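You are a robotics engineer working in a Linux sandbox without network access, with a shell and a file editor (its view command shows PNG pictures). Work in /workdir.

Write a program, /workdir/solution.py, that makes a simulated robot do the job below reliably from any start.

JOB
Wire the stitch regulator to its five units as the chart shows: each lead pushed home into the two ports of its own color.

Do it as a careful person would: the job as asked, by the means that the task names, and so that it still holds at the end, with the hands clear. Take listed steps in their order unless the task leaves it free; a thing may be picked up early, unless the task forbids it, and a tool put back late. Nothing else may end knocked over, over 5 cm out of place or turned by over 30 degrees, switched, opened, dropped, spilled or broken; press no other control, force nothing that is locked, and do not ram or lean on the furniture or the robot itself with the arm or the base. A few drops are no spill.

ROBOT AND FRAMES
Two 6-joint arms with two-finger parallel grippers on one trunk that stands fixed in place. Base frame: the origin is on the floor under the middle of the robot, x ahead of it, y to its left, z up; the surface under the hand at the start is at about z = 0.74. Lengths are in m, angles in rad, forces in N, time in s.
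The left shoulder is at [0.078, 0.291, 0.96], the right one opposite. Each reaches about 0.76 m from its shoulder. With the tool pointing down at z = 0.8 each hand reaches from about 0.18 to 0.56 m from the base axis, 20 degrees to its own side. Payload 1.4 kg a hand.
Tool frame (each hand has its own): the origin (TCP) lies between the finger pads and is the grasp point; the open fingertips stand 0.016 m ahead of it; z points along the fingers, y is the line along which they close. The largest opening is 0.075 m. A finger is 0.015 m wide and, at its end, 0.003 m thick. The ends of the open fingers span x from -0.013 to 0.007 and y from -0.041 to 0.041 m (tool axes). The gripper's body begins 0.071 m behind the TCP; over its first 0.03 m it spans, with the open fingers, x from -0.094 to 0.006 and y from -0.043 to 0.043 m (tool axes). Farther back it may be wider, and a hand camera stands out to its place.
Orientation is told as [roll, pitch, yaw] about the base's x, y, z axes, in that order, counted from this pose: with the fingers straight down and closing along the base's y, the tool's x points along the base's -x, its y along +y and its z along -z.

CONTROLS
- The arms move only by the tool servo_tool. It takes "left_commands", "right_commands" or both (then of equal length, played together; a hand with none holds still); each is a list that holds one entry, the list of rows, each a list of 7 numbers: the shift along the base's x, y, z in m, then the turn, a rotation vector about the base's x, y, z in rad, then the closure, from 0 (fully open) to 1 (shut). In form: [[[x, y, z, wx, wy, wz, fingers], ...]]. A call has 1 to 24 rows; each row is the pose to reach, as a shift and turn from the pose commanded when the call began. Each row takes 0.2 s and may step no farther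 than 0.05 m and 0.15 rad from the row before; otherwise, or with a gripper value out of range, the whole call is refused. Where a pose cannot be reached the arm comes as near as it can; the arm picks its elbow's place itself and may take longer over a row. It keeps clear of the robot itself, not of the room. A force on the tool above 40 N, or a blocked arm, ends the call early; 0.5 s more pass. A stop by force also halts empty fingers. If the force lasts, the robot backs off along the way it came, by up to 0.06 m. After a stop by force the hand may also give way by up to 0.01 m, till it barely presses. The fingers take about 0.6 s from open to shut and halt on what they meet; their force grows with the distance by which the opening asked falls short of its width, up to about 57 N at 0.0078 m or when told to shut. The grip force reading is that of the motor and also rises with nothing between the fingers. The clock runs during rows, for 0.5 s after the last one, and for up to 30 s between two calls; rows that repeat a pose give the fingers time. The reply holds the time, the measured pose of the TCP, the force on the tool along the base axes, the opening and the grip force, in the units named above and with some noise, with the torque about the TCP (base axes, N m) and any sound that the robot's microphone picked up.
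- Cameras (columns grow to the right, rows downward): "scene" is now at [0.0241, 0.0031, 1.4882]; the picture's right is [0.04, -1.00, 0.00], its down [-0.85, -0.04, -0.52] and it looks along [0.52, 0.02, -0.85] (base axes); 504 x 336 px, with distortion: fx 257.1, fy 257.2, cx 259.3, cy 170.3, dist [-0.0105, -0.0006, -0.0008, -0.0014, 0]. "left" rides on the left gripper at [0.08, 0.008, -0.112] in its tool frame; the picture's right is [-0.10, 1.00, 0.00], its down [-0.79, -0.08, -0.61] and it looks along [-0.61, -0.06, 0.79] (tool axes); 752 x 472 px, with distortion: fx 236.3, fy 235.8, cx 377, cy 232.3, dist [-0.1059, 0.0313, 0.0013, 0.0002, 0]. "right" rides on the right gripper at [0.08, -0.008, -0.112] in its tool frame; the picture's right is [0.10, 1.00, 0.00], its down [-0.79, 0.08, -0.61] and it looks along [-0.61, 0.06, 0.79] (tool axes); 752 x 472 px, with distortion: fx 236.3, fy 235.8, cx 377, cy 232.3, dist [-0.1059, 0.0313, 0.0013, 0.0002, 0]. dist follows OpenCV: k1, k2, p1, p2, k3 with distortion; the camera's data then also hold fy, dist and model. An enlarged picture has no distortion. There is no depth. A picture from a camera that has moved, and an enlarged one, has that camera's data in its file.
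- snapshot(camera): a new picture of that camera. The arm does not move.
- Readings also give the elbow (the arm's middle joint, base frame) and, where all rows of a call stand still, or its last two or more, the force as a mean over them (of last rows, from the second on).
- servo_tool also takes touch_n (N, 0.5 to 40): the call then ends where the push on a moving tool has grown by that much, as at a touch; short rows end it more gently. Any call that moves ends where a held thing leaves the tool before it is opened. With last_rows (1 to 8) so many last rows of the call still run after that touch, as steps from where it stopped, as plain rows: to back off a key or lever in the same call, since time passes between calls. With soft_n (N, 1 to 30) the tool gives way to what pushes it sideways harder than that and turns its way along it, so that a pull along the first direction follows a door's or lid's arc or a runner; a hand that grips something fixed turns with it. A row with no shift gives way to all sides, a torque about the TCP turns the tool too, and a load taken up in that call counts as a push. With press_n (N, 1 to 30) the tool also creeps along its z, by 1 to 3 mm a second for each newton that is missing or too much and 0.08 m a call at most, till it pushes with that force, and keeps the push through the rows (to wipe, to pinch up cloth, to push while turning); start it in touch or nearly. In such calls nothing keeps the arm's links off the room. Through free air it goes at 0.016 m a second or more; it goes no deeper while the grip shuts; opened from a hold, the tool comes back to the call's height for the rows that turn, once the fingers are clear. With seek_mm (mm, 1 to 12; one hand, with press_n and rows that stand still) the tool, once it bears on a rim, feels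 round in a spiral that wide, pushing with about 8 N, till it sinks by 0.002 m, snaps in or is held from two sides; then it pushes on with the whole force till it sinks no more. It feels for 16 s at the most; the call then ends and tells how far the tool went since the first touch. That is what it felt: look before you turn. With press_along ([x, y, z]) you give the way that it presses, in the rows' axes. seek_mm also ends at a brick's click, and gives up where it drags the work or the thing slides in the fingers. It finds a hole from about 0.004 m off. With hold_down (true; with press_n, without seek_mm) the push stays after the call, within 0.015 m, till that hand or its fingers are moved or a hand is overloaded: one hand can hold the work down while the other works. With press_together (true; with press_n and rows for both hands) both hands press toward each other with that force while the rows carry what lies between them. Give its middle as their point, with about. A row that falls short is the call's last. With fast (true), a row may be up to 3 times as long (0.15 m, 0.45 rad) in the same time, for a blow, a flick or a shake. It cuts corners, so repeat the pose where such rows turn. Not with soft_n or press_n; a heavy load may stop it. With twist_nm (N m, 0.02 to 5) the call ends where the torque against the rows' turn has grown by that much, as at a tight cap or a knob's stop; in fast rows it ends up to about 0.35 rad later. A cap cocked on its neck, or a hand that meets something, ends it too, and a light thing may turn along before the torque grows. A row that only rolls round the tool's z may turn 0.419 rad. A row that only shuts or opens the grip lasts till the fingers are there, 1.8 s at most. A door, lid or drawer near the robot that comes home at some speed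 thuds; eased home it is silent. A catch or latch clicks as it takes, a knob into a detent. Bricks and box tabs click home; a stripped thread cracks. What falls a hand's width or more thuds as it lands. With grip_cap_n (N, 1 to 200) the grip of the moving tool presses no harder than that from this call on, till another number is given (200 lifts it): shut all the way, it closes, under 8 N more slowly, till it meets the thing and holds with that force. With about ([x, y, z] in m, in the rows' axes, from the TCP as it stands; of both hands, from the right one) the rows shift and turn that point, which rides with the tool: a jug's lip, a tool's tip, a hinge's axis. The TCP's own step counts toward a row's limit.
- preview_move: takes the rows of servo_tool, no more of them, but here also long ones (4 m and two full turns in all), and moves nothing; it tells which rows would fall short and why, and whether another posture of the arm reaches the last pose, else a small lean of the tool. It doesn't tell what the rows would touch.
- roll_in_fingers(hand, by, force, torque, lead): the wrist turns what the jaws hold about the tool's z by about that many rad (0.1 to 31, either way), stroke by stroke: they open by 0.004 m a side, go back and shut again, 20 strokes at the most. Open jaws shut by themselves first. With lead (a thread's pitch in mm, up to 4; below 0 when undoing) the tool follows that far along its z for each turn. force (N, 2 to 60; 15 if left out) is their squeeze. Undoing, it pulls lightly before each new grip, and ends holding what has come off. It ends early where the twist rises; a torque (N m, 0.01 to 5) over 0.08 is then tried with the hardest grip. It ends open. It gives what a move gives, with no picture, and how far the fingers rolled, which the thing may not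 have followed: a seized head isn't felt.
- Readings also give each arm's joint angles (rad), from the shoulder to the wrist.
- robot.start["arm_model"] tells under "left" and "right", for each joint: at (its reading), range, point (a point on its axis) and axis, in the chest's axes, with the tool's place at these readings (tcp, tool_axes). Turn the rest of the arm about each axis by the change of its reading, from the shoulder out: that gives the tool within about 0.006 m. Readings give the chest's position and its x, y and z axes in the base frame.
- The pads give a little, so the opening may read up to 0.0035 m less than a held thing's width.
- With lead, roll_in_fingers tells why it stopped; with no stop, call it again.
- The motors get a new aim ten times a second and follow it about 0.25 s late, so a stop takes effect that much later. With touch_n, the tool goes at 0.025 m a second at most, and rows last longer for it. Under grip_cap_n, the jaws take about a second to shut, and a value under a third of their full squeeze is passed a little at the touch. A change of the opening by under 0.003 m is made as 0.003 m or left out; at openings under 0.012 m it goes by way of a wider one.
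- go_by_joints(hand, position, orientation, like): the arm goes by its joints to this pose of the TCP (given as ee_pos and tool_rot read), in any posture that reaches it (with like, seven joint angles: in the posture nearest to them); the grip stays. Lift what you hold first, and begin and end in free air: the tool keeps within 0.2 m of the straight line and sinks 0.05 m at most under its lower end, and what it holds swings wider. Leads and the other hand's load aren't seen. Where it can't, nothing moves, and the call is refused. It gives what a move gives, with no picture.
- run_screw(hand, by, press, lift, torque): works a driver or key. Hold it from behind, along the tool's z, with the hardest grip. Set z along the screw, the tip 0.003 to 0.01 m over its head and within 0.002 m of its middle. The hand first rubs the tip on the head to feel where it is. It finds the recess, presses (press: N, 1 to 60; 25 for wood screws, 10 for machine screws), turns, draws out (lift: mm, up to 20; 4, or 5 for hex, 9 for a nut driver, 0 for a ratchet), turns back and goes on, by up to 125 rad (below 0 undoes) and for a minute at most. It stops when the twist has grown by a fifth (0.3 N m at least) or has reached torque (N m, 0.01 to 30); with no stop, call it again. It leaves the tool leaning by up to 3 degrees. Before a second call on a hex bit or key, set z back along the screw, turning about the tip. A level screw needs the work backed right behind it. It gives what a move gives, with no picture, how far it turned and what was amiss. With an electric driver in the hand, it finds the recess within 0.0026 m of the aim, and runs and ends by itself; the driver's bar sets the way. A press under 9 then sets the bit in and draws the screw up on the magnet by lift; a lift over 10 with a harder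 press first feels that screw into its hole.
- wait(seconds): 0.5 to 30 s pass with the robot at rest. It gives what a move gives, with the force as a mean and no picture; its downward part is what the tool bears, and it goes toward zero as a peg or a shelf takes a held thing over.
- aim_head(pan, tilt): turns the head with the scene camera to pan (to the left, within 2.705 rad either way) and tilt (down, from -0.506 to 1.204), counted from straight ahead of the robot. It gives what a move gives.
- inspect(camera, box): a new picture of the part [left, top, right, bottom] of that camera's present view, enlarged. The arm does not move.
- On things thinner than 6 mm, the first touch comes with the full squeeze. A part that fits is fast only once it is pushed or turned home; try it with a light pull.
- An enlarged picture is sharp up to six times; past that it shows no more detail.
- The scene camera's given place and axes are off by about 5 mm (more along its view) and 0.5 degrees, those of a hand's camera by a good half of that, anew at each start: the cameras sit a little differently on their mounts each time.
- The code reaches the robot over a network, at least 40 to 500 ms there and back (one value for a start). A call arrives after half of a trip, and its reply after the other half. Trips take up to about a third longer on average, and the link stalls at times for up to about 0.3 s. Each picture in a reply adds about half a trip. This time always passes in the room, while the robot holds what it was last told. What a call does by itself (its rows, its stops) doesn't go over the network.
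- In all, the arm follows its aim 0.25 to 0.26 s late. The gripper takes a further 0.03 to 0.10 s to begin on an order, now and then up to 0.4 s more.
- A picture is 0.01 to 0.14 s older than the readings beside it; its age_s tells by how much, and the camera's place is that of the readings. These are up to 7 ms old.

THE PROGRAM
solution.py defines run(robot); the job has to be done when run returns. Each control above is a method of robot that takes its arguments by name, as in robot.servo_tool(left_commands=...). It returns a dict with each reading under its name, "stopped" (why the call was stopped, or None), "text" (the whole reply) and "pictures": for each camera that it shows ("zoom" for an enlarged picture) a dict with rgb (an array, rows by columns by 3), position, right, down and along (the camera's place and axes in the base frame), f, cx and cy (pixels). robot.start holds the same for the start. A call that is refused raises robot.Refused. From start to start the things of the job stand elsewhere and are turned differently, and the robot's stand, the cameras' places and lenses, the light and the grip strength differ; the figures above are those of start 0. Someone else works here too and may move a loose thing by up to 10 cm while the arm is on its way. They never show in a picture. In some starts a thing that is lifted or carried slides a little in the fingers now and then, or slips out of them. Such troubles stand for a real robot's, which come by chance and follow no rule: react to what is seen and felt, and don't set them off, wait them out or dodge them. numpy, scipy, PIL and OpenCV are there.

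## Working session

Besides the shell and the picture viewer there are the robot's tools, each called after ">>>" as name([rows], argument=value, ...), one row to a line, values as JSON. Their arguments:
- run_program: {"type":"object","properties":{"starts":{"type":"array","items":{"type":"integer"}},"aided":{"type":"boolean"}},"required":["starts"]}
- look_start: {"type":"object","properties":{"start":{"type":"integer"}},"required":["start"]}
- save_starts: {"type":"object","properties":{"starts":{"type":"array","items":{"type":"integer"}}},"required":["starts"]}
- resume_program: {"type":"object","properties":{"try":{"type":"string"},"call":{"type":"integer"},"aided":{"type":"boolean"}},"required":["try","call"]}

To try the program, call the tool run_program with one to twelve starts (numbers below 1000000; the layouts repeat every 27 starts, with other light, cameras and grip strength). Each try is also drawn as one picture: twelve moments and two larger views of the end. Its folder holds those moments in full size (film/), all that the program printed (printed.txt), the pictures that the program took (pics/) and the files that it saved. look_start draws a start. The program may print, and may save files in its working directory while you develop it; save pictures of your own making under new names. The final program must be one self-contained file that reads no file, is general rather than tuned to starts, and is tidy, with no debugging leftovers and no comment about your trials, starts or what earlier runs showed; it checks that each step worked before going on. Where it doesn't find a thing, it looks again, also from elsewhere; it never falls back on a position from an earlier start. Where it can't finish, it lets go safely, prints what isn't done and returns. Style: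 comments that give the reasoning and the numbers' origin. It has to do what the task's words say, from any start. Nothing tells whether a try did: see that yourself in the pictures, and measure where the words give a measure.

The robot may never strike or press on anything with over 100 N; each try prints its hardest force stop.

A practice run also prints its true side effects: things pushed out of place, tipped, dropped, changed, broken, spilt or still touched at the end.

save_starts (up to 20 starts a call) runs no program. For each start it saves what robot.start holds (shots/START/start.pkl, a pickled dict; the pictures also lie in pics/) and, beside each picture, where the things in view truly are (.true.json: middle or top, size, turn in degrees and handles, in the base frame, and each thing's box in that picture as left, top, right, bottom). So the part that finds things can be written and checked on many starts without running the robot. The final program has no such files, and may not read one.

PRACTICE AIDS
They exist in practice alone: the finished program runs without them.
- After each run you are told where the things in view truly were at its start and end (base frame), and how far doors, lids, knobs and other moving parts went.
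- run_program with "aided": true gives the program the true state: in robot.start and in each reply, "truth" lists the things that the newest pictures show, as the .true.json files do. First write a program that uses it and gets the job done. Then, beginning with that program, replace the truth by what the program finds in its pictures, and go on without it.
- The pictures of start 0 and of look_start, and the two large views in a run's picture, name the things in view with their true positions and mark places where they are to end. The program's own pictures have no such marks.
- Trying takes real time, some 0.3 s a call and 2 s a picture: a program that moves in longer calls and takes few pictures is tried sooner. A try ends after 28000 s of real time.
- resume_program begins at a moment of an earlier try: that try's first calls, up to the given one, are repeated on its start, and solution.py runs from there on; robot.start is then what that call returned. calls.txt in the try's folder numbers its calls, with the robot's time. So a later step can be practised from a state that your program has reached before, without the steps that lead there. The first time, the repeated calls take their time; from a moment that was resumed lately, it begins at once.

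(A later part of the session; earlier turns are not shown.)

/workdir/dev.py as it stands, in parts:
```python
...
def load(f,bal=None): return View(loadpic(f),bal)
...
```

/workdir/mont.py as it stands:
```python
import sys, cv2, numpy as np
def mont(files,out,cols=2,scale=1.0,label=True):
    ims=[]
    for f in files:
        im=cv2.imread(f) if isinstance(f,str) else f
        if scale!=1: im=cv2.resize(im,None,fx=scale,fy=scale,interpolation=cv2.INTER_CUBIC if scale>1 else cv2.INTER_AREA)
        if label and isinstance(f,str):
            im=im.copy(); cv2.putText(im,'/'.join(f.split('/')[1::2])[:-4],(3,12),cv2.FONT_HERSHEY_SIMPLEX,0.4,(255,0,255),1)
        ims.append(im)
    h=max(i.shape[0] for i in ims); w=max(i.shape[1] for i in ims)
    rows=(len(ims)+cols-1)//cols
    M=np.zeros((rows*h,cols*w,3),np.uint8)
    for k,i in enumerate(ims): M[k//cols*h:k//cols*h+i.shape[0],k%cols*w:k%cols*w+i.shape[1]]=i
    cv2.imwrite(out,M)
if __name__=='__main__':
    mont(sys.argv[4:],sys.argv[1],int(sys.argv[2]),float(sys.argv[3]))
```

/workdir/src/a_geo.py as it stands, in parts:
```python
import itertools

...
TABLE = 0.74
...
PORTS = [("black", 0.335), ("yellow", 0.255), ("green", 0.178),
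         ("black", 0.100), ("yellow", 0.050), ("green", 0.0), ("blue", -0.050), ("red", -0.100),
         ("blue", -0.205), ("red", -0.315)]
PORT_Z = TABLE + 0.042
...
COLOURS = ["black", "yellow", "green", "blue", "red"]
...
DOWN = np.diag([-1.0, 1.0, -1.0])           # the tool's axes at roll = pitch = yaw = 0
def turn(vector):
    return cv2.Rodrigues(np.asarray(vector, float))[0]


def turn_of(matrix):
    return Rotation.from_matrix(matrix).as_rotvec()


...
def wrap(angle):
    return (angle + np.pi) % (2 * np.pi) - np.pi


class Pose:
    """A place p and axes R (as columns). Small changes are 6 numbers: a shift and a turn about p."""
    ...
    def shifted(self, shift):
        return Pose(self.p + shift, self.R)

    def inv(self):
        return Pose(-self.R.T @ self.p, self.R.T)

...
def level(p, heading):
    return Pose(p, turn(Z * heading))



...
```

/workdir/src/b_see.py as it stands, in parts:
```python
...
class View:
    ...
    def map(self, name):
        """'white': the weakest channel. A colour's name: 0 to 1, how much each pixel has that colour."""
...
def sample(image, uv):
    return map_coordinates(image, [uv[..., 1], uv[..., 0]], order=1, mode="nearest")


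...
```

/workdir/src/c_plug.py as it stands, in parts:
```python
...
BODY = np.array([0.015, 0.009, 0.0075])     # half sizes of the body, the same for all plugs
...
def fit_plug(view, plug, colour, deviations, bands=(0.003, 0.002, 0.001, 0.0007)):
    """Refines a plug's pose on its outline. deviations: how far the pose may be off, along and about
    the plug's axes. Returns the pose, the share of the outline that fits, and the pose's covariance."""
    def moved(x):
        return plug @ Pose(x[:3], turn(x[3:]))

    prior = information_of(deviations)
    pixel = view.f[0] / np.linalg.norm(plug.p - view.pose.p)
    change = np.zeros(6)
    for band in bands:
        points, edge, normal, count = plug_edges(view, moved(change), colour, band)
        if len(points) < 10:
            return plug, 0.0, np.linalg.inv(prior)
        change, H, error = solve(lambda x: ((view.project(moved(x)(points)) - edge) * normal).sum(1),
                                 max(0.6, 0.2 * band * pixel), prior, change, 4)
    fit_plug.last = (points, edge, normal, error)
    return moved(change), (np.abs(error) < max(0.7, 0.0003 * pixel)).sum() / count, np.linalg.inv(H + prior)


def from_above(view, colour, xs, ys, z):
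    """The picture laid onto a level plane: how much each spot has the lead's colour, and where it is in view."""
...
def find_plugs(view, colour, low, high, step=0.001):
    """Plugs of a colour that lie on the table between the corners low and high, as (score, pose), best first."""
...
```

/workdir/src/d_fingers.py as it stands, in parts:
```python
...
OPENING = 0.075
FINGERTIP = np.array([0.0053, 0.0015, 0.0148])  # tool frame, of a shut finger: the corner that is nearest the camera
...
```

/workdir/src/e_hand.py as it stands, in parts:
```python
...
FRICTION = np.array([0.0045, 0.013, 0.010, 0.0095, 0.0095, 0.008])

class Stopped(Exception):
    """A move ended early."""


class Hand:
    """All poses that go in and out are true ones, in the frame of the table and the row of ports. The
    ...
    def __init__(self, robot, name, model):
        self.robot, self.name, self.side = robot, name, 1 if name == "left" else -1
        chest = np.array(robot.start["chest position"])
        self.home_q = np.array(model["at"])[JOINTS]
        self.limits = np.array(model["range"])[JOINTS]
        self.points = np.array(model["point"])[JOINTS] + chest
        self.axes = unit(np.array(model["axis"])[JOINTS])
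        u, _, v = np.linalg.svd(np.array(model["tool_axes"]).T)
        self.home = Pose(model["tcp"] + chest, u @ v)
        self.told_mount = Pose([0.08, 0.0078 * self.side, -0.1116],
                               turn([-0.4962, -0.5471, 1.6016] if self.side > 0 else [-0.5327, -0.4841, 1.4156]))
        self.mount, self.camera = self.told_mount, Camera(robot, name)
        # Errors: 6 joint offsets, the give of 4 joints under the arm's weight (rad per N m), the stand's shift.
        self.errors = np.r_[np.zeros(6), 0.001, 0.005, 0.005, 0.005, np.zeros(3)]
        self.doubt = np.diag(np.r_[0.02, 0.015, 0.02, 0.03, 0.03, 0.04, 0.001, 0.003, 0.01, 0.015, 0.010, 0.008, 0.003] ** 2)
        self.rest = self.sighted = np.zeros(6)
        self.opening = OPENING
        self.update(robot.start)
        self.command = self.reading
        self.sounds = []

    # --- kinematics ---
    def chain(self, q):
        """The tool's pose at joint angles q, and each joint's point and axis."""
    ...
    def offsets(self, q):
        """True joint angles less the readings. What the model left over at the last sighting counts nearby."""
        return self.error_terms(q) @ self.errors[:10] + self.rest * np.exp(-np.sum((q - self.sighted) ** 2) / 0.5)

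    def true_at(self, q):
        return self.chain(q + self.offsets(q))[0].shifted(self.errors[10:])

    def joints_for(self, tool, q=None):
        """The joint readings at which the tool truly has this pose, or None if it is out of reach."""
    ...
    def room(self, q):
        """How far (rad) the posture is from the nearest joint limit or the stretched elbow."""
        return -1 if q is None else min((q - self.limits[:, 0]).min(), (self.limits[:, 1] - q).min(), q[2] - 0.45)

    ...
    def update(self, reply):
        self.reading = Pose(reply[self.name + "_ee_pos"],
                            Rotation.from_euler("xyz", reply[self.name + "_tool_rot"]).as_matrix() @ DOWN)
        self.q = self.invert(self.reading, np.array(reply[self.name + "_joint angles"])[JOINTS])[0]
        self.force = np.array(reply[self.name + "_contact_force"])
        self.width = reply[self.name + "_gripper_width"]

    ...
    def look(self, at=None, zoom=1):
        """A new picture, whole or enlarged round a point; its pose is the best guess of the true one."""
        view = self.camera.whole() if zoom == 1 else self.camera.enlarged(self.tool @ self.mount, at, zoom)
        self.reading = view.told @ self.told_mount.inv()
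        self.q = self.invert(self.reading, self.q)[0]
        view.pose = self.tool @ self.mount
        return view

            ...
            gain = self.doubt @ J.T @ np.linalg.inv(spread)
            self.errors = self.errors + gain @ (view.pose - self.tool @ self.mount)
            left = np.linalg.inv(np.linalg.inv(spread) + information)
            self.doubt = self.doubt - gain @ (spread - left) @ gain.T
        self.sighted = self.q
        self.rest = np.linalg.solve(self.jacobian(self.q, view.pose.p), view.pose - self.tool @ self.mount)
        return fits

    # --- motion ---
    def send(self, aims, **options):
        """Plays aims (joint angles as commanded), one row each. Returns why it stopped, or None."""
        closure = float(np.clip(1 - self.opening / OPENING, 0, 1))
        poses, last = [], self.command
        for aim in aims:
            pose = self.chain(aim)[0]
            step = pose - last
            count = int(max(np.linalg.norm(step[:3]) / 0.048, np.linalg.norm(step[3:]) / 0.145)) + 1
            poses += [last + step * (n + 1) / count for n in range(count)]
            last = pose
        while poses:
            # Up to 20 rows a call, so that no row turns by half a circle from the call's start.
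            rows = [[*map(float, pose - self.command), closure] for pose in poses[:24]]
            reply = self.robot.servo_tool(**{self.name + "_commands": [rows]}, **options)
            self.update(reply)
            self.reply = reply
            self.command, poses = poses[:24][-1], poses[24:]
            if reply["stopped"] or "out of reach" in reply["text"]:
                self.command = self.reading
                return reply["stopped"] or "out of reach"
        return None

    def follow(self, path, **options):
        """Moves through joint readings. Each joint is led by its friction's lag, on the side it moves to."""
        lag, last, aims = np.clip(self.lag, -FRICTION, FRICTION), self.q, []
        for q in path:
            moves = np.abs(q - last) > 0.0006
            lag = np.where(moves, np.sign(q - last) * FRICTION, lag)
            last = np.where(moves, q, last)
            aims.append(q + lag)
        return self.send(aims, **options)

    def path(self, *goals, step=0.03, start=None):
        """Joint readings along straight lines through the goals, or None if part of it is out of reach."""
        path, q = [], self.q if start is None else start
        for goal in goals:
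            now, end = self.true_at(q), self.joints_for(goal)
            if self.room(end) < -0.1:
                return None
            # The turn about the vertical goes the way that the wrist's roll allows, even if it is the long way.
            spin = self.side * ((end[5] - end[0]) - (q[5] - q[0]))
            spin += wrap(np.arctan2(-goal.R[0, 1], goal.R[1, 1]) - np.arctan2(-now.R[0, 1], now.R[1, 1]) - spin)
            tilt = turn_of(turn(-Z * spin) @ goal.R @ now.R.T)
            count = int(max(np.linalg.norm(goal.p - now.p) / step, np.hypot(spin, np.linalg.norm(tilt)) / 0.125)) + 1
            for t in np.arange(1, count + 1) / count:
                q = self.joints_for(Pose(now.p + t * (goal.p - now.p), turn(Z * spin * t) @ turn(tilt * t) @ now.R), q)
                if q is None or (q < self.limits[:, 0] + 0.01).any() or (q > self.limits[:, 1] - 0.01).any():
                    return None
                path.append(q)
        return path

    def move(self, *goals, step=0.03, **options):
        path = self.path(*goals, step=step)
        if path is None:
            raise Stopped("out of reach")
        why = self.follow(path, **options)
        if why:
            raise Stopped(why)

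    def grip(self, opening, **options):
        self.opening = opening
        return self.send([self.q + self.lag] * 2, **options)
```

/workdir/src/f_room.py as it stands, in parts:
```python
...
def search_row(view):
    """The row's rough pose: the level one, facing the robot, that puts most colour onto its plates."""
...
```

View /tmp/m.png

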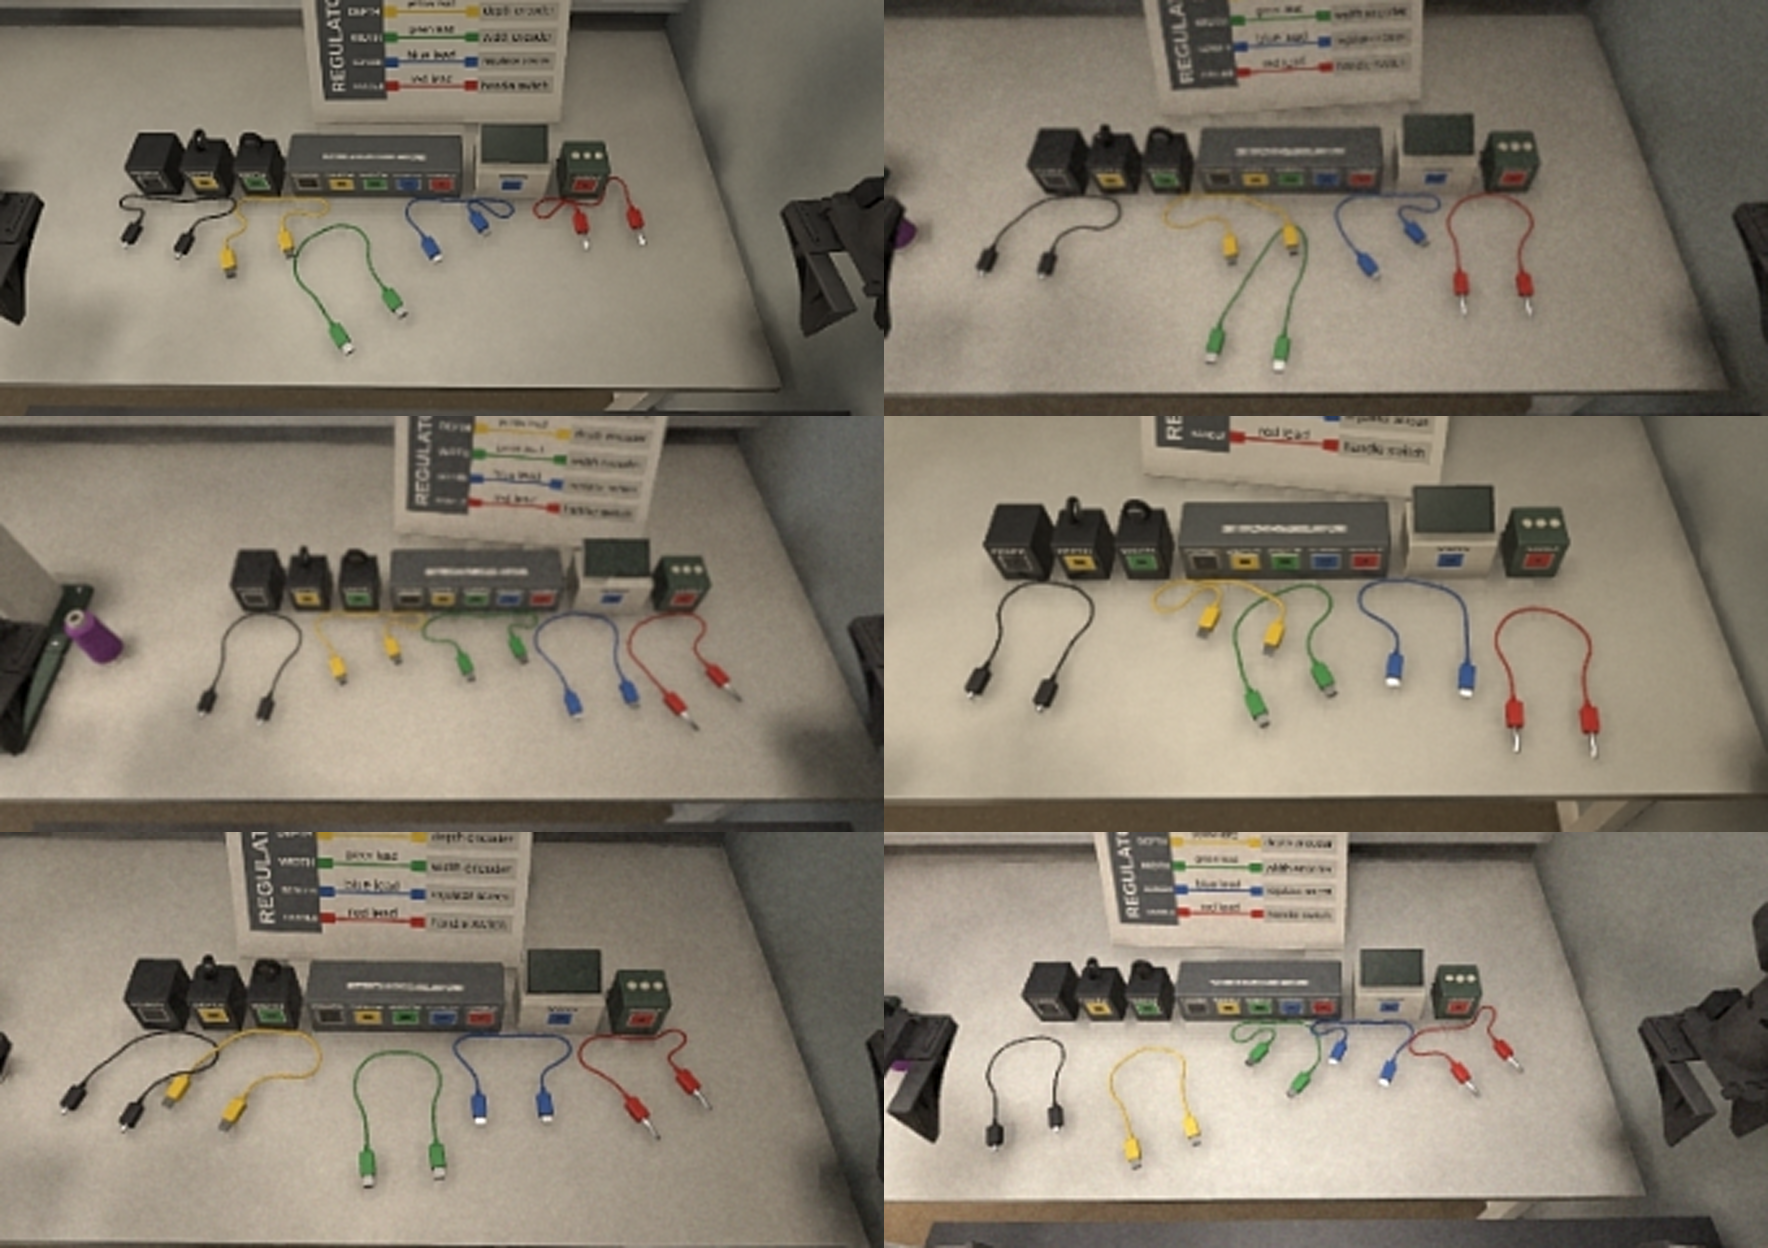

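```bash
cd /workdir && python3 - <<'E'
import re
p='src/e_hand.py'; s=open(p).read()
s=s.replace('''class Stopped(Exception):
    """A move ended early."""
''','''class Setback(Exception):
    """A step did not work out; the text says how."""
''')
s=s.replace('''        self.update(robot.start)
        self.command = self.reading
        self.sounds = []
''','''        self.update(robot.start)
        self.command, self.command_known = self.reading, False
        self.lead = np.array([FRICTION, -FRICTION])     # for each joint, going up and going down
        self.heard = ""
''')
i=s.index('    # --- motion ---')
s=s[:i]+'''    # --- motion ---
    def send(self, aims, **options):
        """Plays aims (joint angles as commanded), one row each. Returns why it stopped, or None."""
        closure = float(np.clip(1 - self.opening / OPENING, 0, 1))
        poses, last = [], self.command
        for aim in aims:
            pose = self.chain(aim)[0]
            step = pose - last
            count = int(max(np.linalg.norm(step[:3]) / 0.048, np.linalg.norm(step[3:]) / 0.145)) + 1
            poses += [last + step * (n + 1) / count for n in range(count)]
            last = pose
        self.heard = ""
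        while poses:
            # A call takes 24 rows; none of them may turn by half a circle from its start.
            count = 24 if all(np.linalg.norm((pose - self.command)[3:]) < 3 for pose in poses[:24]) else 20
            rows = [[*map(float, pose - self.command), closure] for pose in poses[:count]]
            reply = self.robot.servo_tool(**{self.name + "_commands": [rows]}, **options)
            self.update(reply)
            self.heard += str(reply.get("heard") or "")
            self.command, poses = poses[:count][-1], poses[count:]
            if reply["stopped"] or "out of reach" in reply["text"]:
                self.command, self.command_known = self.reading, False
                return reply["stopped"] or "out of reach"
        return None

    def follow(self, path, free=True):
        """Moves through joint readings, easing into the last. Each joint is led by the lag of its friction,
        on the side it moves to; after a move through free air, that lag is learnt from what was missed."""
        before = path[-2] if len(path) > 1 else self.q
        path = path[:-1] + [before + t * (path[-1] - before) for t in (0.65, 0.92, 1)]
        lag, last, way, aims = np.clip(self.lag, *self.lead[::-1]), self.q, np.zeros(6), []
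        for q in path:
            moves = np.abs(q - last) > 0.0006
            way, last = np.where(moves, np.sign(q - last), way), np.where(moves, q, last)
            aims.append(q + np.select([way > 0, way < 0], self.lead, lag))
        start = self.q  #DBG
        why = self.send(aims)
        trace(self, start, path, way)  #DBG
        if why:
            raise Setback(why)
        if free and self.command_known:
            self.lead = self.lead + 0.6 * (path[-1] - self.q) * [way > 0, way < 0]
            self.lead = np.clip(self.lead, [0 * FRICTION, -2.2 * FRICTION], [2.2 * FRICTION, 0 * FRICTION])

    def path(self, *goals, step=0.04, start=None):
        """Joint readings along straight lines through the goals, or None if part of it is out of reach."""
        path, q = [], self.q if start is None else start
        for goal in goals:
            now, end = self.true_at(q), self.joints_for(goal)
            if self.room(end) < -0.1:
                return None
            if path and np.linalg.norm(goal - now) < 0.001:
                continue
            # The turn about the vertical goes the way that the wrist's roll allows, even if it is the long way.
            spin = self.side * ((end[5] - end[0]) - (q[5] - q[0]))
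            spin += wrap(np.arctan2(-goal.R[0, 1], goal.R[1, 1]) - np.arctan2(-now.R[0, 1], now.R[1, 1]) - spin)
            tilt = turn_of(turn(-Z * spin) @ goal.R @ now.R.T)
            count = int(max(np.linalg.norm(goal.p - now.p) / step, np.hypot(spin, np.linalg.norm(tilt)) / 0.125)) + 1
            for t in np.arange(1, count + 1) / count:
                q = self.joints_for(Pose(now.p + t * (goal.p - now.p), turn(Z * spin * t) @ turn(tilt * t) @ now.R), q)
                if q is None or (q < self.limits[:, 0] + 0.01).any() or (q > self.limits[:, 1] - 0.01).any():
                    return None
                path.append(q)
        return path

    def move(self, *goals, step=0.04, free=True):
        path = self.path(*goals, step=step)
        if path is None:
            raise Setback("out of reach")
        self.follow(path, free)

    def grip(self, opening):
        self.opening = opening
        return self.send([self.q + self.lag] * 2)

    def reset_command(self):
        """Rows count from the commanded pose, which a stop leaves unknown. Naming a pose outright mends that."""
        pose = self.reading
        angles = Rotation.from_matrix(pose.R @ DOWN).as_euler("xyz")
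        try:
            reply = self.robot.go_by_joints(hand=self.name, position=pose.p.tolist(), orientation=angles.tolist(),
                                            like=np.insert(self.q, 2, 0).tolist())
        except self.robot.Refused:
            return
        self.update(reply)
        self.command, self.command_known = pose, not reply["stopped"]
'''
open(p,'w').write(s)
p='src/c_plug.py'; s=open(p).read()
s=s.replace("    fit_plug.last = (points, edge, normal, error)\n","    fit_plug.last = (points, edge, normal, error)  #DBG\n")
open(p,'w').write(s)
E
cat > src/g_space.py <<'E'


# ---------------------------------------------------------------------------
# Room for the hands
# ---------------------------------------------------------------------------
# What stands on and round the table, as boxes (low and high corner) in the row's frame.
FIXTURES = np.array([
    [[0.0, -0.355, -1], [1, 0.375, 0.036]],         # the units
    [[0.010, 0.150, -1], [1, 0.285, 0.078]],        # the encoders' wheels
    [[0.008, -0.262, -1], [1, -0.148, 0.105]],      # the screen
    [[0.080, -0.30, -1], [1, 0.40, 0.40]],          # the chart
    [[-1, -1, -1], [1, -0.535, 1]],                 # the wall on the right
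    [[-0.12, 0.51, -1], [1, 1, 0.08]],              # the cone of thread
    [[-0.30, 0.58, -1], [1, 1, 0.35]]])             # the sewing machine
TABLE_EDGE = -0.28                                  # the table's front edge, row frame
GRASP_OPENING = 0.036
APEX = FINGERTIP * [1, 0, 1]                        # the lowest point of fingers that lean forward
# A plug is pushed in with the fingers leaning by this much: with less, their sloping backs meet the units'
# upper edge before the plug is home; with more, the camera meets the table where the plug is picked up.
PLUGGING_PITCH = np.radians(35)


def hand_balls():
    """The hand as balls (x, y, z, radius) in the tool's frame: the edges of the fingers, then body and camera."""
    edges = [((0.0053, 0.022, 0.0148), (0.006, 0.035, -0.071)), ((-0.006, 0.022, 0.0166), (-0.094, 0.035, -0.064))]
    fingers = [np.linspace(a, b, 12) * [1, side, 1] for a, b in edges for side in (1, -1)]
    body = itertools.product((-0.094, -0.044, 0.006), (-0.05, 0, 0.05), (-0.071, -0.101))
    return np.vstack([np.c_[np.vstack(fingers), np.zeros(48)], [(*point, 0.002) for point in body],
                      [0.08, 0, -0.112, 0.032], [0.04, 0, -0.125, 0.02], [-0.044, 0, -0.14, 0.04]])


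HAND_BALLS = hand_balls()


def grasp_pose(plug, backward, pitch):
    """The tool's pose on a plug that lies on the table. Forward, the tip points away from the hand's camera
    and the body's front stays free, as needed for plugging in. Backward, it can only be turned and moved.
    The fingers end 4 mm over the table, which is a cable's thickness."""
    R = aim(np.zeros(3), plug.heading() + np.pi * backward, pitch).R
    apex = plug([0.003 if backward else -0.010, 0, 0]) + Z * (0.004 - BODY[2])
    return Pose(apex - R @ APEX, R)


def park_pose(hand):
    """High and to the side, where the arm hides nothing of the table from the head."""
    return aim([0.29, 0.30 * hand.side, 1.09], 0, np.radians(30))


class Space:
    def __init__(self, row):
        self.row = row
        self.filled = set()                         # numbers of the ports that have their plug

    def port(self, number):
        return self.row @ level([0, PORTS[number][1], 0], 0)

    def home(self, number):
        """The pose of a plug that is home: its body rests against the plate."""
        return self.port(number) @ level([-BODY[0], 0, 0], 0)

    def clearance(self, hand, q):
        tool, joints, _ = hand.chain(q + hand.offsets(q))
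        points = np.vstack([tool(HAND_BALLS[:, :3]), joints[3:5], np.linspace(joints[2], joints[3], 4)[:3]])
        points = self.row.inv()(points + hand.errors[10:])
        radii = np.r_[HAND_BALLS[:, 3], [0.05] * 5]
        plugs = [[[-0.04, PORTS[n][1] - 0.009, -0.008], [0, PORTS[n][1] + 0.009, 0.008]] for n in self.filled]
        other = self.row.inv()([0.24, -0.30 * hand.side, 1.2]) + np.array([[-0.13, -0.06, -0.13], [0.13, 0.06, 0.2]])
        boxes = np.array([*FIXTURES, *plugs, other])
        outside = np.maximum(boxes[:, 0] - points[:, None], points[:, None] - boxes[:, 1])
        distance = np.linalg.norm(np.maximum(outside, 0), axis=2) + np.minimum(outside.max(2), 0)
        over_table = (points[:, 2] + PORT_Z - TABLE - radii)[48:]       # the fingers are meant to come near it
        return min((distance - radii[:, None]).min(), over_table.min())

    def allows(self, hand, tool, margin):
        """Whether the hand can take this pose and the one 35 mm above it, with a margin (1: ample, 0: none)."""
        q = None
        for pose in (tool, tool.shifted(Z * 0.035)):
            q = hand.joints_for(pose, q)
            if hand.room(q) < 0.025 + 0.07 * margin or self.clearance(hand, q) < 0.001 + 0.006 * margin:
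                return False
        return True

    def route(self, hand, goal, height, start=None):
        """A path up to a height, across and down to the goal; higher or farther from the row where needed."""
        start = hand.q if start is None else start
        now = hand.true_at(start)
        least = min(0.004, self.clearance(hand, start) - 0.002)
        for higher, back in ((0, 0), (0, 0.05), (0.04, 0), (0.04, 0.05), (0.09, 0), (0.09, 0.06)):
            a, b = [pose.shifted(Z * max(height + higher - pose.p[2], 0)) for pose in (now, goal)]
            limit = max(a.p[0], b.p[0]) - back
            path = hand.path(a, *[pose.shifted(X * min(limit - pose.p[0], 0)) for pose in (a, b)], b, goal, start=start)
            if path and all(self.clearance(hand, q) > least for q in path[:-1]):
                return path
        return None
E
cat > src/h_layout.py <<'E'


class Layout:
    """What lies on the table, as the head sees it: the loose plugs, best first, and where each lead covers it."""
    STEP = 0.002

    def __init__(self, head, row, zoom=3.4):
        xs = row.p[0] + np.arange(TABLE_EDGE - 0.02, 0, self.STEP)
        ys = row.p[1] + np.arange(-0.54, 0.54, self.STEP)
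        self.corner = np.array([xs[0], ys[0]])
        self.cover = {colour: np.zeros((len(ys), len(xs)), "f4") for colour in COLOURS}
        found = {colour: [] for colour in COLOURS}
        for along in (0.33, 0.0, -0.33):
            view = head.look(row([-0.13, along * 0.96, -0.04]), zoom)
            low, high = row([TABLE_EDGE - 0.01, along - 0.18, 0])[:2], row([-0.01, along + 0.18, 0])[:2]
            for colour in COLOURS:
                cover, seen = from_above(view, colour, xs, ys, TABLE + 0.004)
                self.cover[colour] = np.maximum(self.cover[colour], cover * seen)
                for score, plug in find_plugs(view, colour, low, high, 0.00125)[:4]:
                    plug, share, _ = fit_plug(view, plug, colour, [0.003, 0.003, 0.0005, 0.005, 0.005, 0.12], (0.003, 0.002))
                    if row.inv()(plug.p)[0] < -0.018:
                        found[colour].append((score + share, plug))
        self.plugs = {}
        for colour, plugs in found.items():
            plugs.sort(key=lambda item: -item[0])
            self.plugs[colour] = [(score, plug) for n, (score, plug) in enumerate(plugs)
                                  if all(np.linalg.norm(plug.p - other.p) > 0.016 for _, other in plugs[:n])]

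    def clutter(self, colour, plug, length, width):
        """The share of a patch round a plug that other leads cover."""
        patch = np.array([[a, b, 0] for a in np.arange(-length, length, 0.003) for b in np.arange(-width, width, 0.003)])
        spots = (plug(patch)[:, :2] - self.corner) / self.STEP
        return sum(sample(cover, spots).mean() for other, cover in self.cover.items() if other != colour)
E
cat > src/i_plan.py <<'E'


# ---------------------------------------------------------------------------
# What to do next. The plugs lie with their tips toward the robot, and a wrist rolls only 120 degrees
# either way. So most plugs are first taken backward, laid down pointing sideways, and taken anew.
# ---------------------------------------------------------------------------
CABLE = 0.29                                # length of a cable between its plugs
CARRY = PORT_Z + 0.03                       # at this height a held plug passes over those that are in
# A grasp of a plug, and either the port to push it into or the spot to lay it on.
Step = namedtuple("Step", "cost hand colour plug backward pitch port spot")


def ports_of(colour):
    return [n for n, port in enumerate(PORTS) if port[0] == colour]


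def direction(start, end):
    return np.arctan2(*(end - start)[1::-1])


class Planner:
    def __init__(self, hands, space):
        self.hands, self.space = hands, space
        self.failures = []                  # steps that went wrong, to try another way first
        self.clearings = Counter()
        # What it costs each hand to serve each port: an arm pushes best straight ahead.
        self.serves = {}
        for hand, n in itertools.product(hands, range(len(PORTS))):
            q = hand.joints_for(grasp_pose(space.home(n), False, PLUGGING_PITCH))
            if hand.room(q) > 0.15 and abs(q[0]) < np.radians(48):
                self.serves[hand, n] = (q[0] / np.radians(35)) ** 2

    def under_lead(self, colour, point):
        """Whether a point lies where a lead will hang between its ports: within half an ellipse."""
        a, b = (PORTS[n][1] for n in ports_of(colour))
        depth = 0.43 * np.sqrt(CABLE ** 2 - (a - b) ** 2)
        x, y, _ = self.space.row.inv()(point)
        return np.hypot((y - (a + b) / 2) / (abs(a - b) / 2 + 0.03), min(x + 0.04, 0) / (depth + 0.03)) < 1

    def task(self, colour, plug, loose):
        """The plug's port, the turn that brings it there without a loop in the cable, and the point
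        from which the cable leads to it."""
        row, ports = self.space.row, ports_of(colour)
        empty = [n for n in ports if n not in self.space.filled]
        others = [other for other in loose if other is not plug]
        if len(empty) == 1:
            port, = empty
            first = self.space.port(sum(ports) - port)
            end, anchor = first([-0.04, 0, 0]), first([-0.08, 0, 0])
            to_left = port == ports[0]
        else:
            # Each plug turns away from the other, which gets the port that is nearer to it.
            other = others[0] if others else plug @ level([-0.2, 0, 0], np.pi)
            port = max(empty, key=lambda n: np.linalg.norm(self.space.port(n).p - other.p))
            end, anchor = other.p, other([-0.07, 0, 0])
            anchor = anchor - row.R[:, 0] * max(row.inv()(anchor)[0] + 0.03, 0)
            to_left = np.sin(direction(end, plug.p) - row.heading()) > 0
        chord = (direction(end, plug.p) - row.heading()) % (2 * np.pi)
        heading = chord + wrap(plug.heading() - row.heading() - chord)
        return port, (0 if to_left else 2 * np.pi) - heading, anchor

    def penalty(self, hand, plug, backward):
        return sum(1.5 if step.hand is hand and step.backward == backward else 0.5
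                   for step in self.failures if np.linalg.norm(step.plug.p - plug.p) < 0.02)

    def plugging(self, colour, plug, port, margin=1.0):
        """The cheapest step that takes the plug straight to its port, or None."""
        steps = [Step(self.serves[hand, port] + self.penalty(hand, plug, False),
                      hand, colour, plug, False, PLUGGING_PITCH, port, None)
                 for hand in self.hands if (hand, port) in self.serves
                 and self.space.allows(hand, grasp_pose(plug, False, PLUGGING_PITCH), margin)]
        return min(steps, key=lambda step: step.cost, default=None)

    def spots(self, layout, colour, plug, to_turn, anchor, avoid):
        """Where the plug could be laid, as (cost, pose, turn left to do), cheapest first. The cable is
        springy: a plug stays as it is laid only if it points away from the anchor on a nearly taut cable."""
        row, sense = self.space.row, np.sign(to_turn)
        finished = [other for other in COLOURS if set(ports_of(other)) <= self.space.filled]
        spots = []
        for left, bend, reach in itertools.product(np.radians(np.arange(30, max(np.degrees(abs(to_turn)), 170), 15)),
                                                   np.radians([-20, 0, 15, 30, 45, 60]), (0.10, 0.14, 0.18, 0.21)):
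            heading = row.heading() - sense * left
            place = level(anchor, heading - sense * bend)([reach, 0, 0])
            spot = level([*place[:2], TABLE + BODY[2]], heading)
            if not TABLE_EDGE + 0.045 < row.inv()(spot.p)[0] < -0.07 or avoid and self.under_lead(avoid, spot.p):
                continue
            cost = (bend / np.radians(40)) ** 2 + ((reach - 0.21) / 0.08) ** 2 + 0.3 * left
            cost += 25 * layout.clutter(colour, spot, 0.036, 0.027) + sum(self.under_lead(lead, spot.p) for lead in finished)
            spots.append((cost, spot, left))
        return sorted(spots, key=lambda item: item[0])

    def laying(self, layout, colour, plug, loose, avoid=None):
        """The cheapest step that lays the plug better, and from under the lead to avoid; or None."""
        port, to_turn, anchor = self.task(colour, plug, loose)
        sense = np.sign(to_turn)
        grasps = [(self.penalty(hand, plug, backward), hand, backward, pitch)
                  for hand in self.hands for backward in (True, False) for pitch in np.radians([15, 25, 35, 3])
                  if self.space.allows(hand, grasp_pose(plug, backward, pitch), 1)]
        best = None
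        for cost, spot, left in self.spots(layout, colour, plug, to_turn, anchor, avoid) if grasps else []:
            if best and cost >= best.cost:
                break
            # It should be fit to be plugged in from there, even if it swings back by 15 degrees.
            swung = level(spot.p, spot.heading() - sense * np.radians(15))
            following = left < 2.8 and self.plugging(colour, swung, port) and self.plugging(colour, spot, port)
            if not following and not avoid and left > abs(to_turn) - 0.7:
                continue
            cost += following.cost if following else 2 + left
            for extra, hand, backward, pitch in sorted(grasps, key=lambda grasp: grasp[0]):
                if best and cost + extra >= best.cost:
                    break
                # The wrist has to roll the way that the plug is to turn.
                yaw = wrap(plug.heading() + np.pi * backward) + to_turn - sense * left
                goal = grasp_pose(spot, backward, pitch)
                if abs(yaw) < np.pi and self.space.allows(hand, goal, 1) and self.space.route(
                        hand, goal, CARRY, hand.joints_for(grasp_pose(plug, backward, pitch))):
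                    best = Step(cost + extra, hand, colour, plug, backward, pitch, None, spot)
        return best and best._replace(cost=best.cost + 1.5)

    def step_for(self, layout, colour, loose):
        steps = []
        for plug in loose:
            port, to_turn, _ = self.task(colour, plug, loose)
            step = self.plugging(colour, plug, port) if abs(to_turn) < np.pi else None
            if not step or step.cost > 1.5:
                steps.append(self.laying(layout, colour, plug, loose))
            steps.append(step)
        # Fingers that come down on another lead would catch it.
        steps = [step._replace(cost=step.cost + 10 * layout.clutter(colour, step.plug, 0.018, 0.021)) for step in steps if step]
        return min(steps, key=lambda step: step.cost, default=None)

    def next_step(self, layout, loose):
        """A lead that is begun is finished first. Else the one that would bury the fewest plugs comes next,
        and those plugs are moved out beforehand."""
        def buried(colour):
            return [(other, plug) for other in COLOURS for plug in loose[other]
                    if other != colour and self.under_lead(colour, plug.p)]

        def rank(colour):
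            begun = any(n in self.space.filled for n in ports_of(colour))
            trouble = sum(step.colour == colour for step in self.failures) // 4
            return trouble - 3 * begun + len(buried(colour)), -max(plug.p[0] for plug in loose[colour])

        for colour in sorted((colour for colour in COLOURS if loose[colour]), key=rank):
            step = self.step_for(layout, colour, loose[colour])
            if step and step.port is not None and self.clearings[colour] < 3:
                for other, plug in buried(colour):
                    clearing = self.laying(layout, other, plug, loose[other], avoid=colour)
                    if clearing:
                        self.clearings[colour] += 1
                        return clearing
            if step:
                return step
        return None
E
sed -i 's/^import itertools$/import itertools\nfrom collections import Counter, namedtuple/' src/a_geo.py
cat > an13.py <<'E'
exec(open('/workdir/dev.py').read())
import time
def fmt(P): return f"({P.p[0]*1e3:.0f},{P.p[1]*1e3:.0f} {np.degrees(P.heading())%360:.0f})"
class Fake:
    def __init__(s,st): s.start=st
class L0:
    def clutter(s,*a): return 0
S=pickle.load(open('shots/0/start.pkl','rb'))
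H=[Hand(Fake(S),n,S['arm_model'][n]) for n in('left','right')]
print(H[0].limits.T)
for h in H: q=h.joints_for(park_pose(h)); print(q,h.room(q))
for st in range(0,7):
    v=load(f'runs/004_start{st}/pics/003_scene.png') if st else load('runs/013_start0/pics/005_scene.png')
    row=search_row(v); sp=Space(row); P=Planner(H,sp)
    T=json.load(open(f'shots/{st}/pics/000_scene.true.json'))['things']
    loose={c:[level(t['centre'],np.radians(t['yaw']+90)) for t in T if t['name']==c+' plug'] for c in COLOURS}
    print('start',st,fmt(row),{h.name:[n for (g,n) in P.serves if g is h] for h in H})
    for k in range(30):
        t=time.time(); s=P.next_step(L0(),loose)
        if s is None: print('  none',{c:[fmt(row.inv()@p) for p in l] for c,l in loose.items() if l}); break
        if st<3: print(f'  {time.time()-t:.1f}s {s.cost:.1f}',s.hand.name,s.colour,fmt(row.inv()@s.plug),'B' if s.backward else 'A',round(np.degrees(s.pitch)),s.port,s.spot and fmt(row.inv()@s.spot))
        loose[s.colour].remove(s.plug)
        if s.spot: loose[s.colour].append(s.spot)
        else: sp.filled.add(s.port)
    print('  steps',k)
E
python3 an13.py
```

```text
[[-2.5831 -1.5359  0.0349 -1.5359  0.0349 -2.0595]
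 [ 3.0194  2.0595  3.0543  1.5359  3.1067  2.0595]]
[-0.0012 -0.378   1.6862  1.2737  1.5703 -0.0011] 0.2622152726397329
[ 0.0009 -0.3785  1.6868  1.2735  1.5713  0.0007] 0.26241862321535425
start 0 (552,48 0) {'left': [0, 1, 2, 3, 4, 5, 6, 7], 'right': [5, 6, 7, 8, 9]}
  0.5s 2.1 left yellow (-126,159 211) B 15 None (-84,326 90)
  0.3s 0.0 left yellow (-84,326 90) A 35 1 None
  0.3s 2.5 right yellow (-82,87 211) B 35 None (-80,45 270)
  0.0s 0.6 left yellow (-80,45 270) A 35 4 None
  0.4s 2.3 right green (-68,-66 174) B 15 None (-135,-172 255)
  0.1s 0.1 left green (-135,-172 255) A 35 2 None
  2.1s 2.9 right red (-163,-348 216) B 3 None (-111,-172 90)
  0.4s 0.8 right red (-111,-172 90) A 35 7 None
  0.2s 2.1 right red (-113,-416 216) B 15 None (-80,-310 285)
  0.1s 0.0 right red (-80,-310 285) A 35 9 None
  0.7s 2.5 left black (-222,284 162) B 15 None (-183,140 270)
  0.4s 0.3 left black (-183,140 270) A 35 3 None
  0.3s 2.1 left black (-195,364 162) B 3 None (-80,310 75)
  0.1s 0.1 left black (-80,310 75) A 35 0 None
  0.9s 2.2 right blue (-236,-198 168) B 15 None (-95,-333 285)
  0.7s 0.3 right blue (-95,-333 285) A 35 8 None
  0.8s 3.1 left blue (-218,-116 168) B 15 None (-80,5 75)
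  0.0s 1.1 right blue (-80,5 75) A 35 6 None
  none {'green': ['(-60,17 174)']}
  steps 18
start 1 (488,96 0) {'left': [0, 1, 2, 3, 4, 5, 6, 7], 'right': [6, 7, 8, 9]}
  0.9s 3.6 left blue (-81,-81 211) B 15 None (-84,87 75)
  0.1s 1.1 left blue (-84,87 75) A 35 6 None
  0.5s 2.2 left yellow (-105,208 202) B 3 None (-84,359 90)
  0.3s 0.1 left yellow (-84,359 90) A 35 1 None
  0.3s 2.5 left yellow (-74,130 202) B 15 None (-134,52 255)
  0.1s 0.5 left yellow (-134,52 255) A 35 4 None
  0.8s 2.5 left black (-61,362 169) B 15 None (-178,414 120)
  0.4s 0.2 left black (-178,414 120) A 35 3 None
  0.4s 2.6 left black (-77,279 169) B 25 None (-127,274 90)
  0.1s 0.4 left black (-127,274 90) A 35 0 None
  0.5s 1.9 left green (-162,-30 217) A 15 None (-102,-124 285)
  0.4s 0.0 left green (-102,-124 285) A 35 2 None
  0.4s 2.8 right green (-212,37 217) B 15 None (-80,-32 285)
  0.0s 0.8 left green (-80,-32 285) A 35 5 None
  2.1s 3.7 right red (-49,-306 186) B 25 None (-120,-227 105)
  1.8s 1.4 right red (-120,-227 105) A 35 7 None
  0.6s 5.3 right red (-40,-390 186) B 35 None (-80,-310 285)
  0.1s 0.1 right red (-80,-310 285) A 35 9 None
  none {'blue': ['(-37,-152 211)']}
  steps 18
start 2 (500,48 0) {'left': [0, 1, 2, 3, 4, 5, 6, 7], 'right': [5, 6, 7, 8, 9]}
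  0.9s 3.4 left blue (-121,-103 215) B 15 None (-84,71 90)
  0.5s 1.3 right blue (-84,71 90) A 35 6 None
  0.4s 3.5 right blue (-72,-172 215) B 25 None (-134,-253 300)
  0.0s 0.4 right blue (-134,-253 300) A 35 8 None
  0.4s 2.3 left yellow (-80,1 192) B 15 None (-178,-51 240)
  0.1s 0.0 left yellow (-178,-51 240) A 35 1 None
  0.3s 2.7 right yellow (-95,84 191) B 25 None (-80,45 270)
  0.0s 0.7 left yellow (-80,45 270) A 35 4 None
  0.8s 3.2 left black (-113,415 177) B 3 None (-175,455 105)
  0.2s 0.4 left black (-175,455 105) A 35 3 None
  0.2s 2.1 left black (-118,331 177) B 15 None (-80,310 90)
  0.0s 0.1 left black (-80,310 90) A 35 0 None
  1.0s 3.1 right red (-161,-310 179) B 3 None (-89,-407 270)
  0.5s 1.0 right red (-89,-407 270) A 35 7 None
  0.2s 2.1 right red (-159,-226 179) B 15 None (-80,-310 285)
  0.0s 0.0 right red (-80,-310 285) A 35 9 None
  0.6s 2.5 left green (-227,91 172) B 15 None (-168,209 60)
  0.6s 0.1 left green (-168,209 60) A 35 2 None
  0.7s 3.1 right green (-237,8 173) B 15 None (-134,-25 270)
  0.0s 1.0 left green (-134,-25 270) A 35 5 None
  none {}
  steps 20
start 3 (488,-56 0) {'left': [0, 1, 2, 3, 4, 5], 'right': [3, 4, 5, 6, 7, 8, 9]}
  none {}
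  steps 20
start 4 (556,44 0) {'left': [0, 1, 2, 3, 4, 5, 6, 7], 'right': [5, 6, 7, 8, 9]}
  none {}
  steps 20
start 5 (492,44 0) {'left': [0, 1, 2, 3, 4, 5, 6, 7], 'right': [5, 6, 7, 8, 9]}
  none {}
  steps 20
start 6 (500,104 0) {'left': [0, 1, 2, 3, 4, 5, 6, 7], 'right': [6, 7, 8, 9]}
  none {}
  steps 20
```

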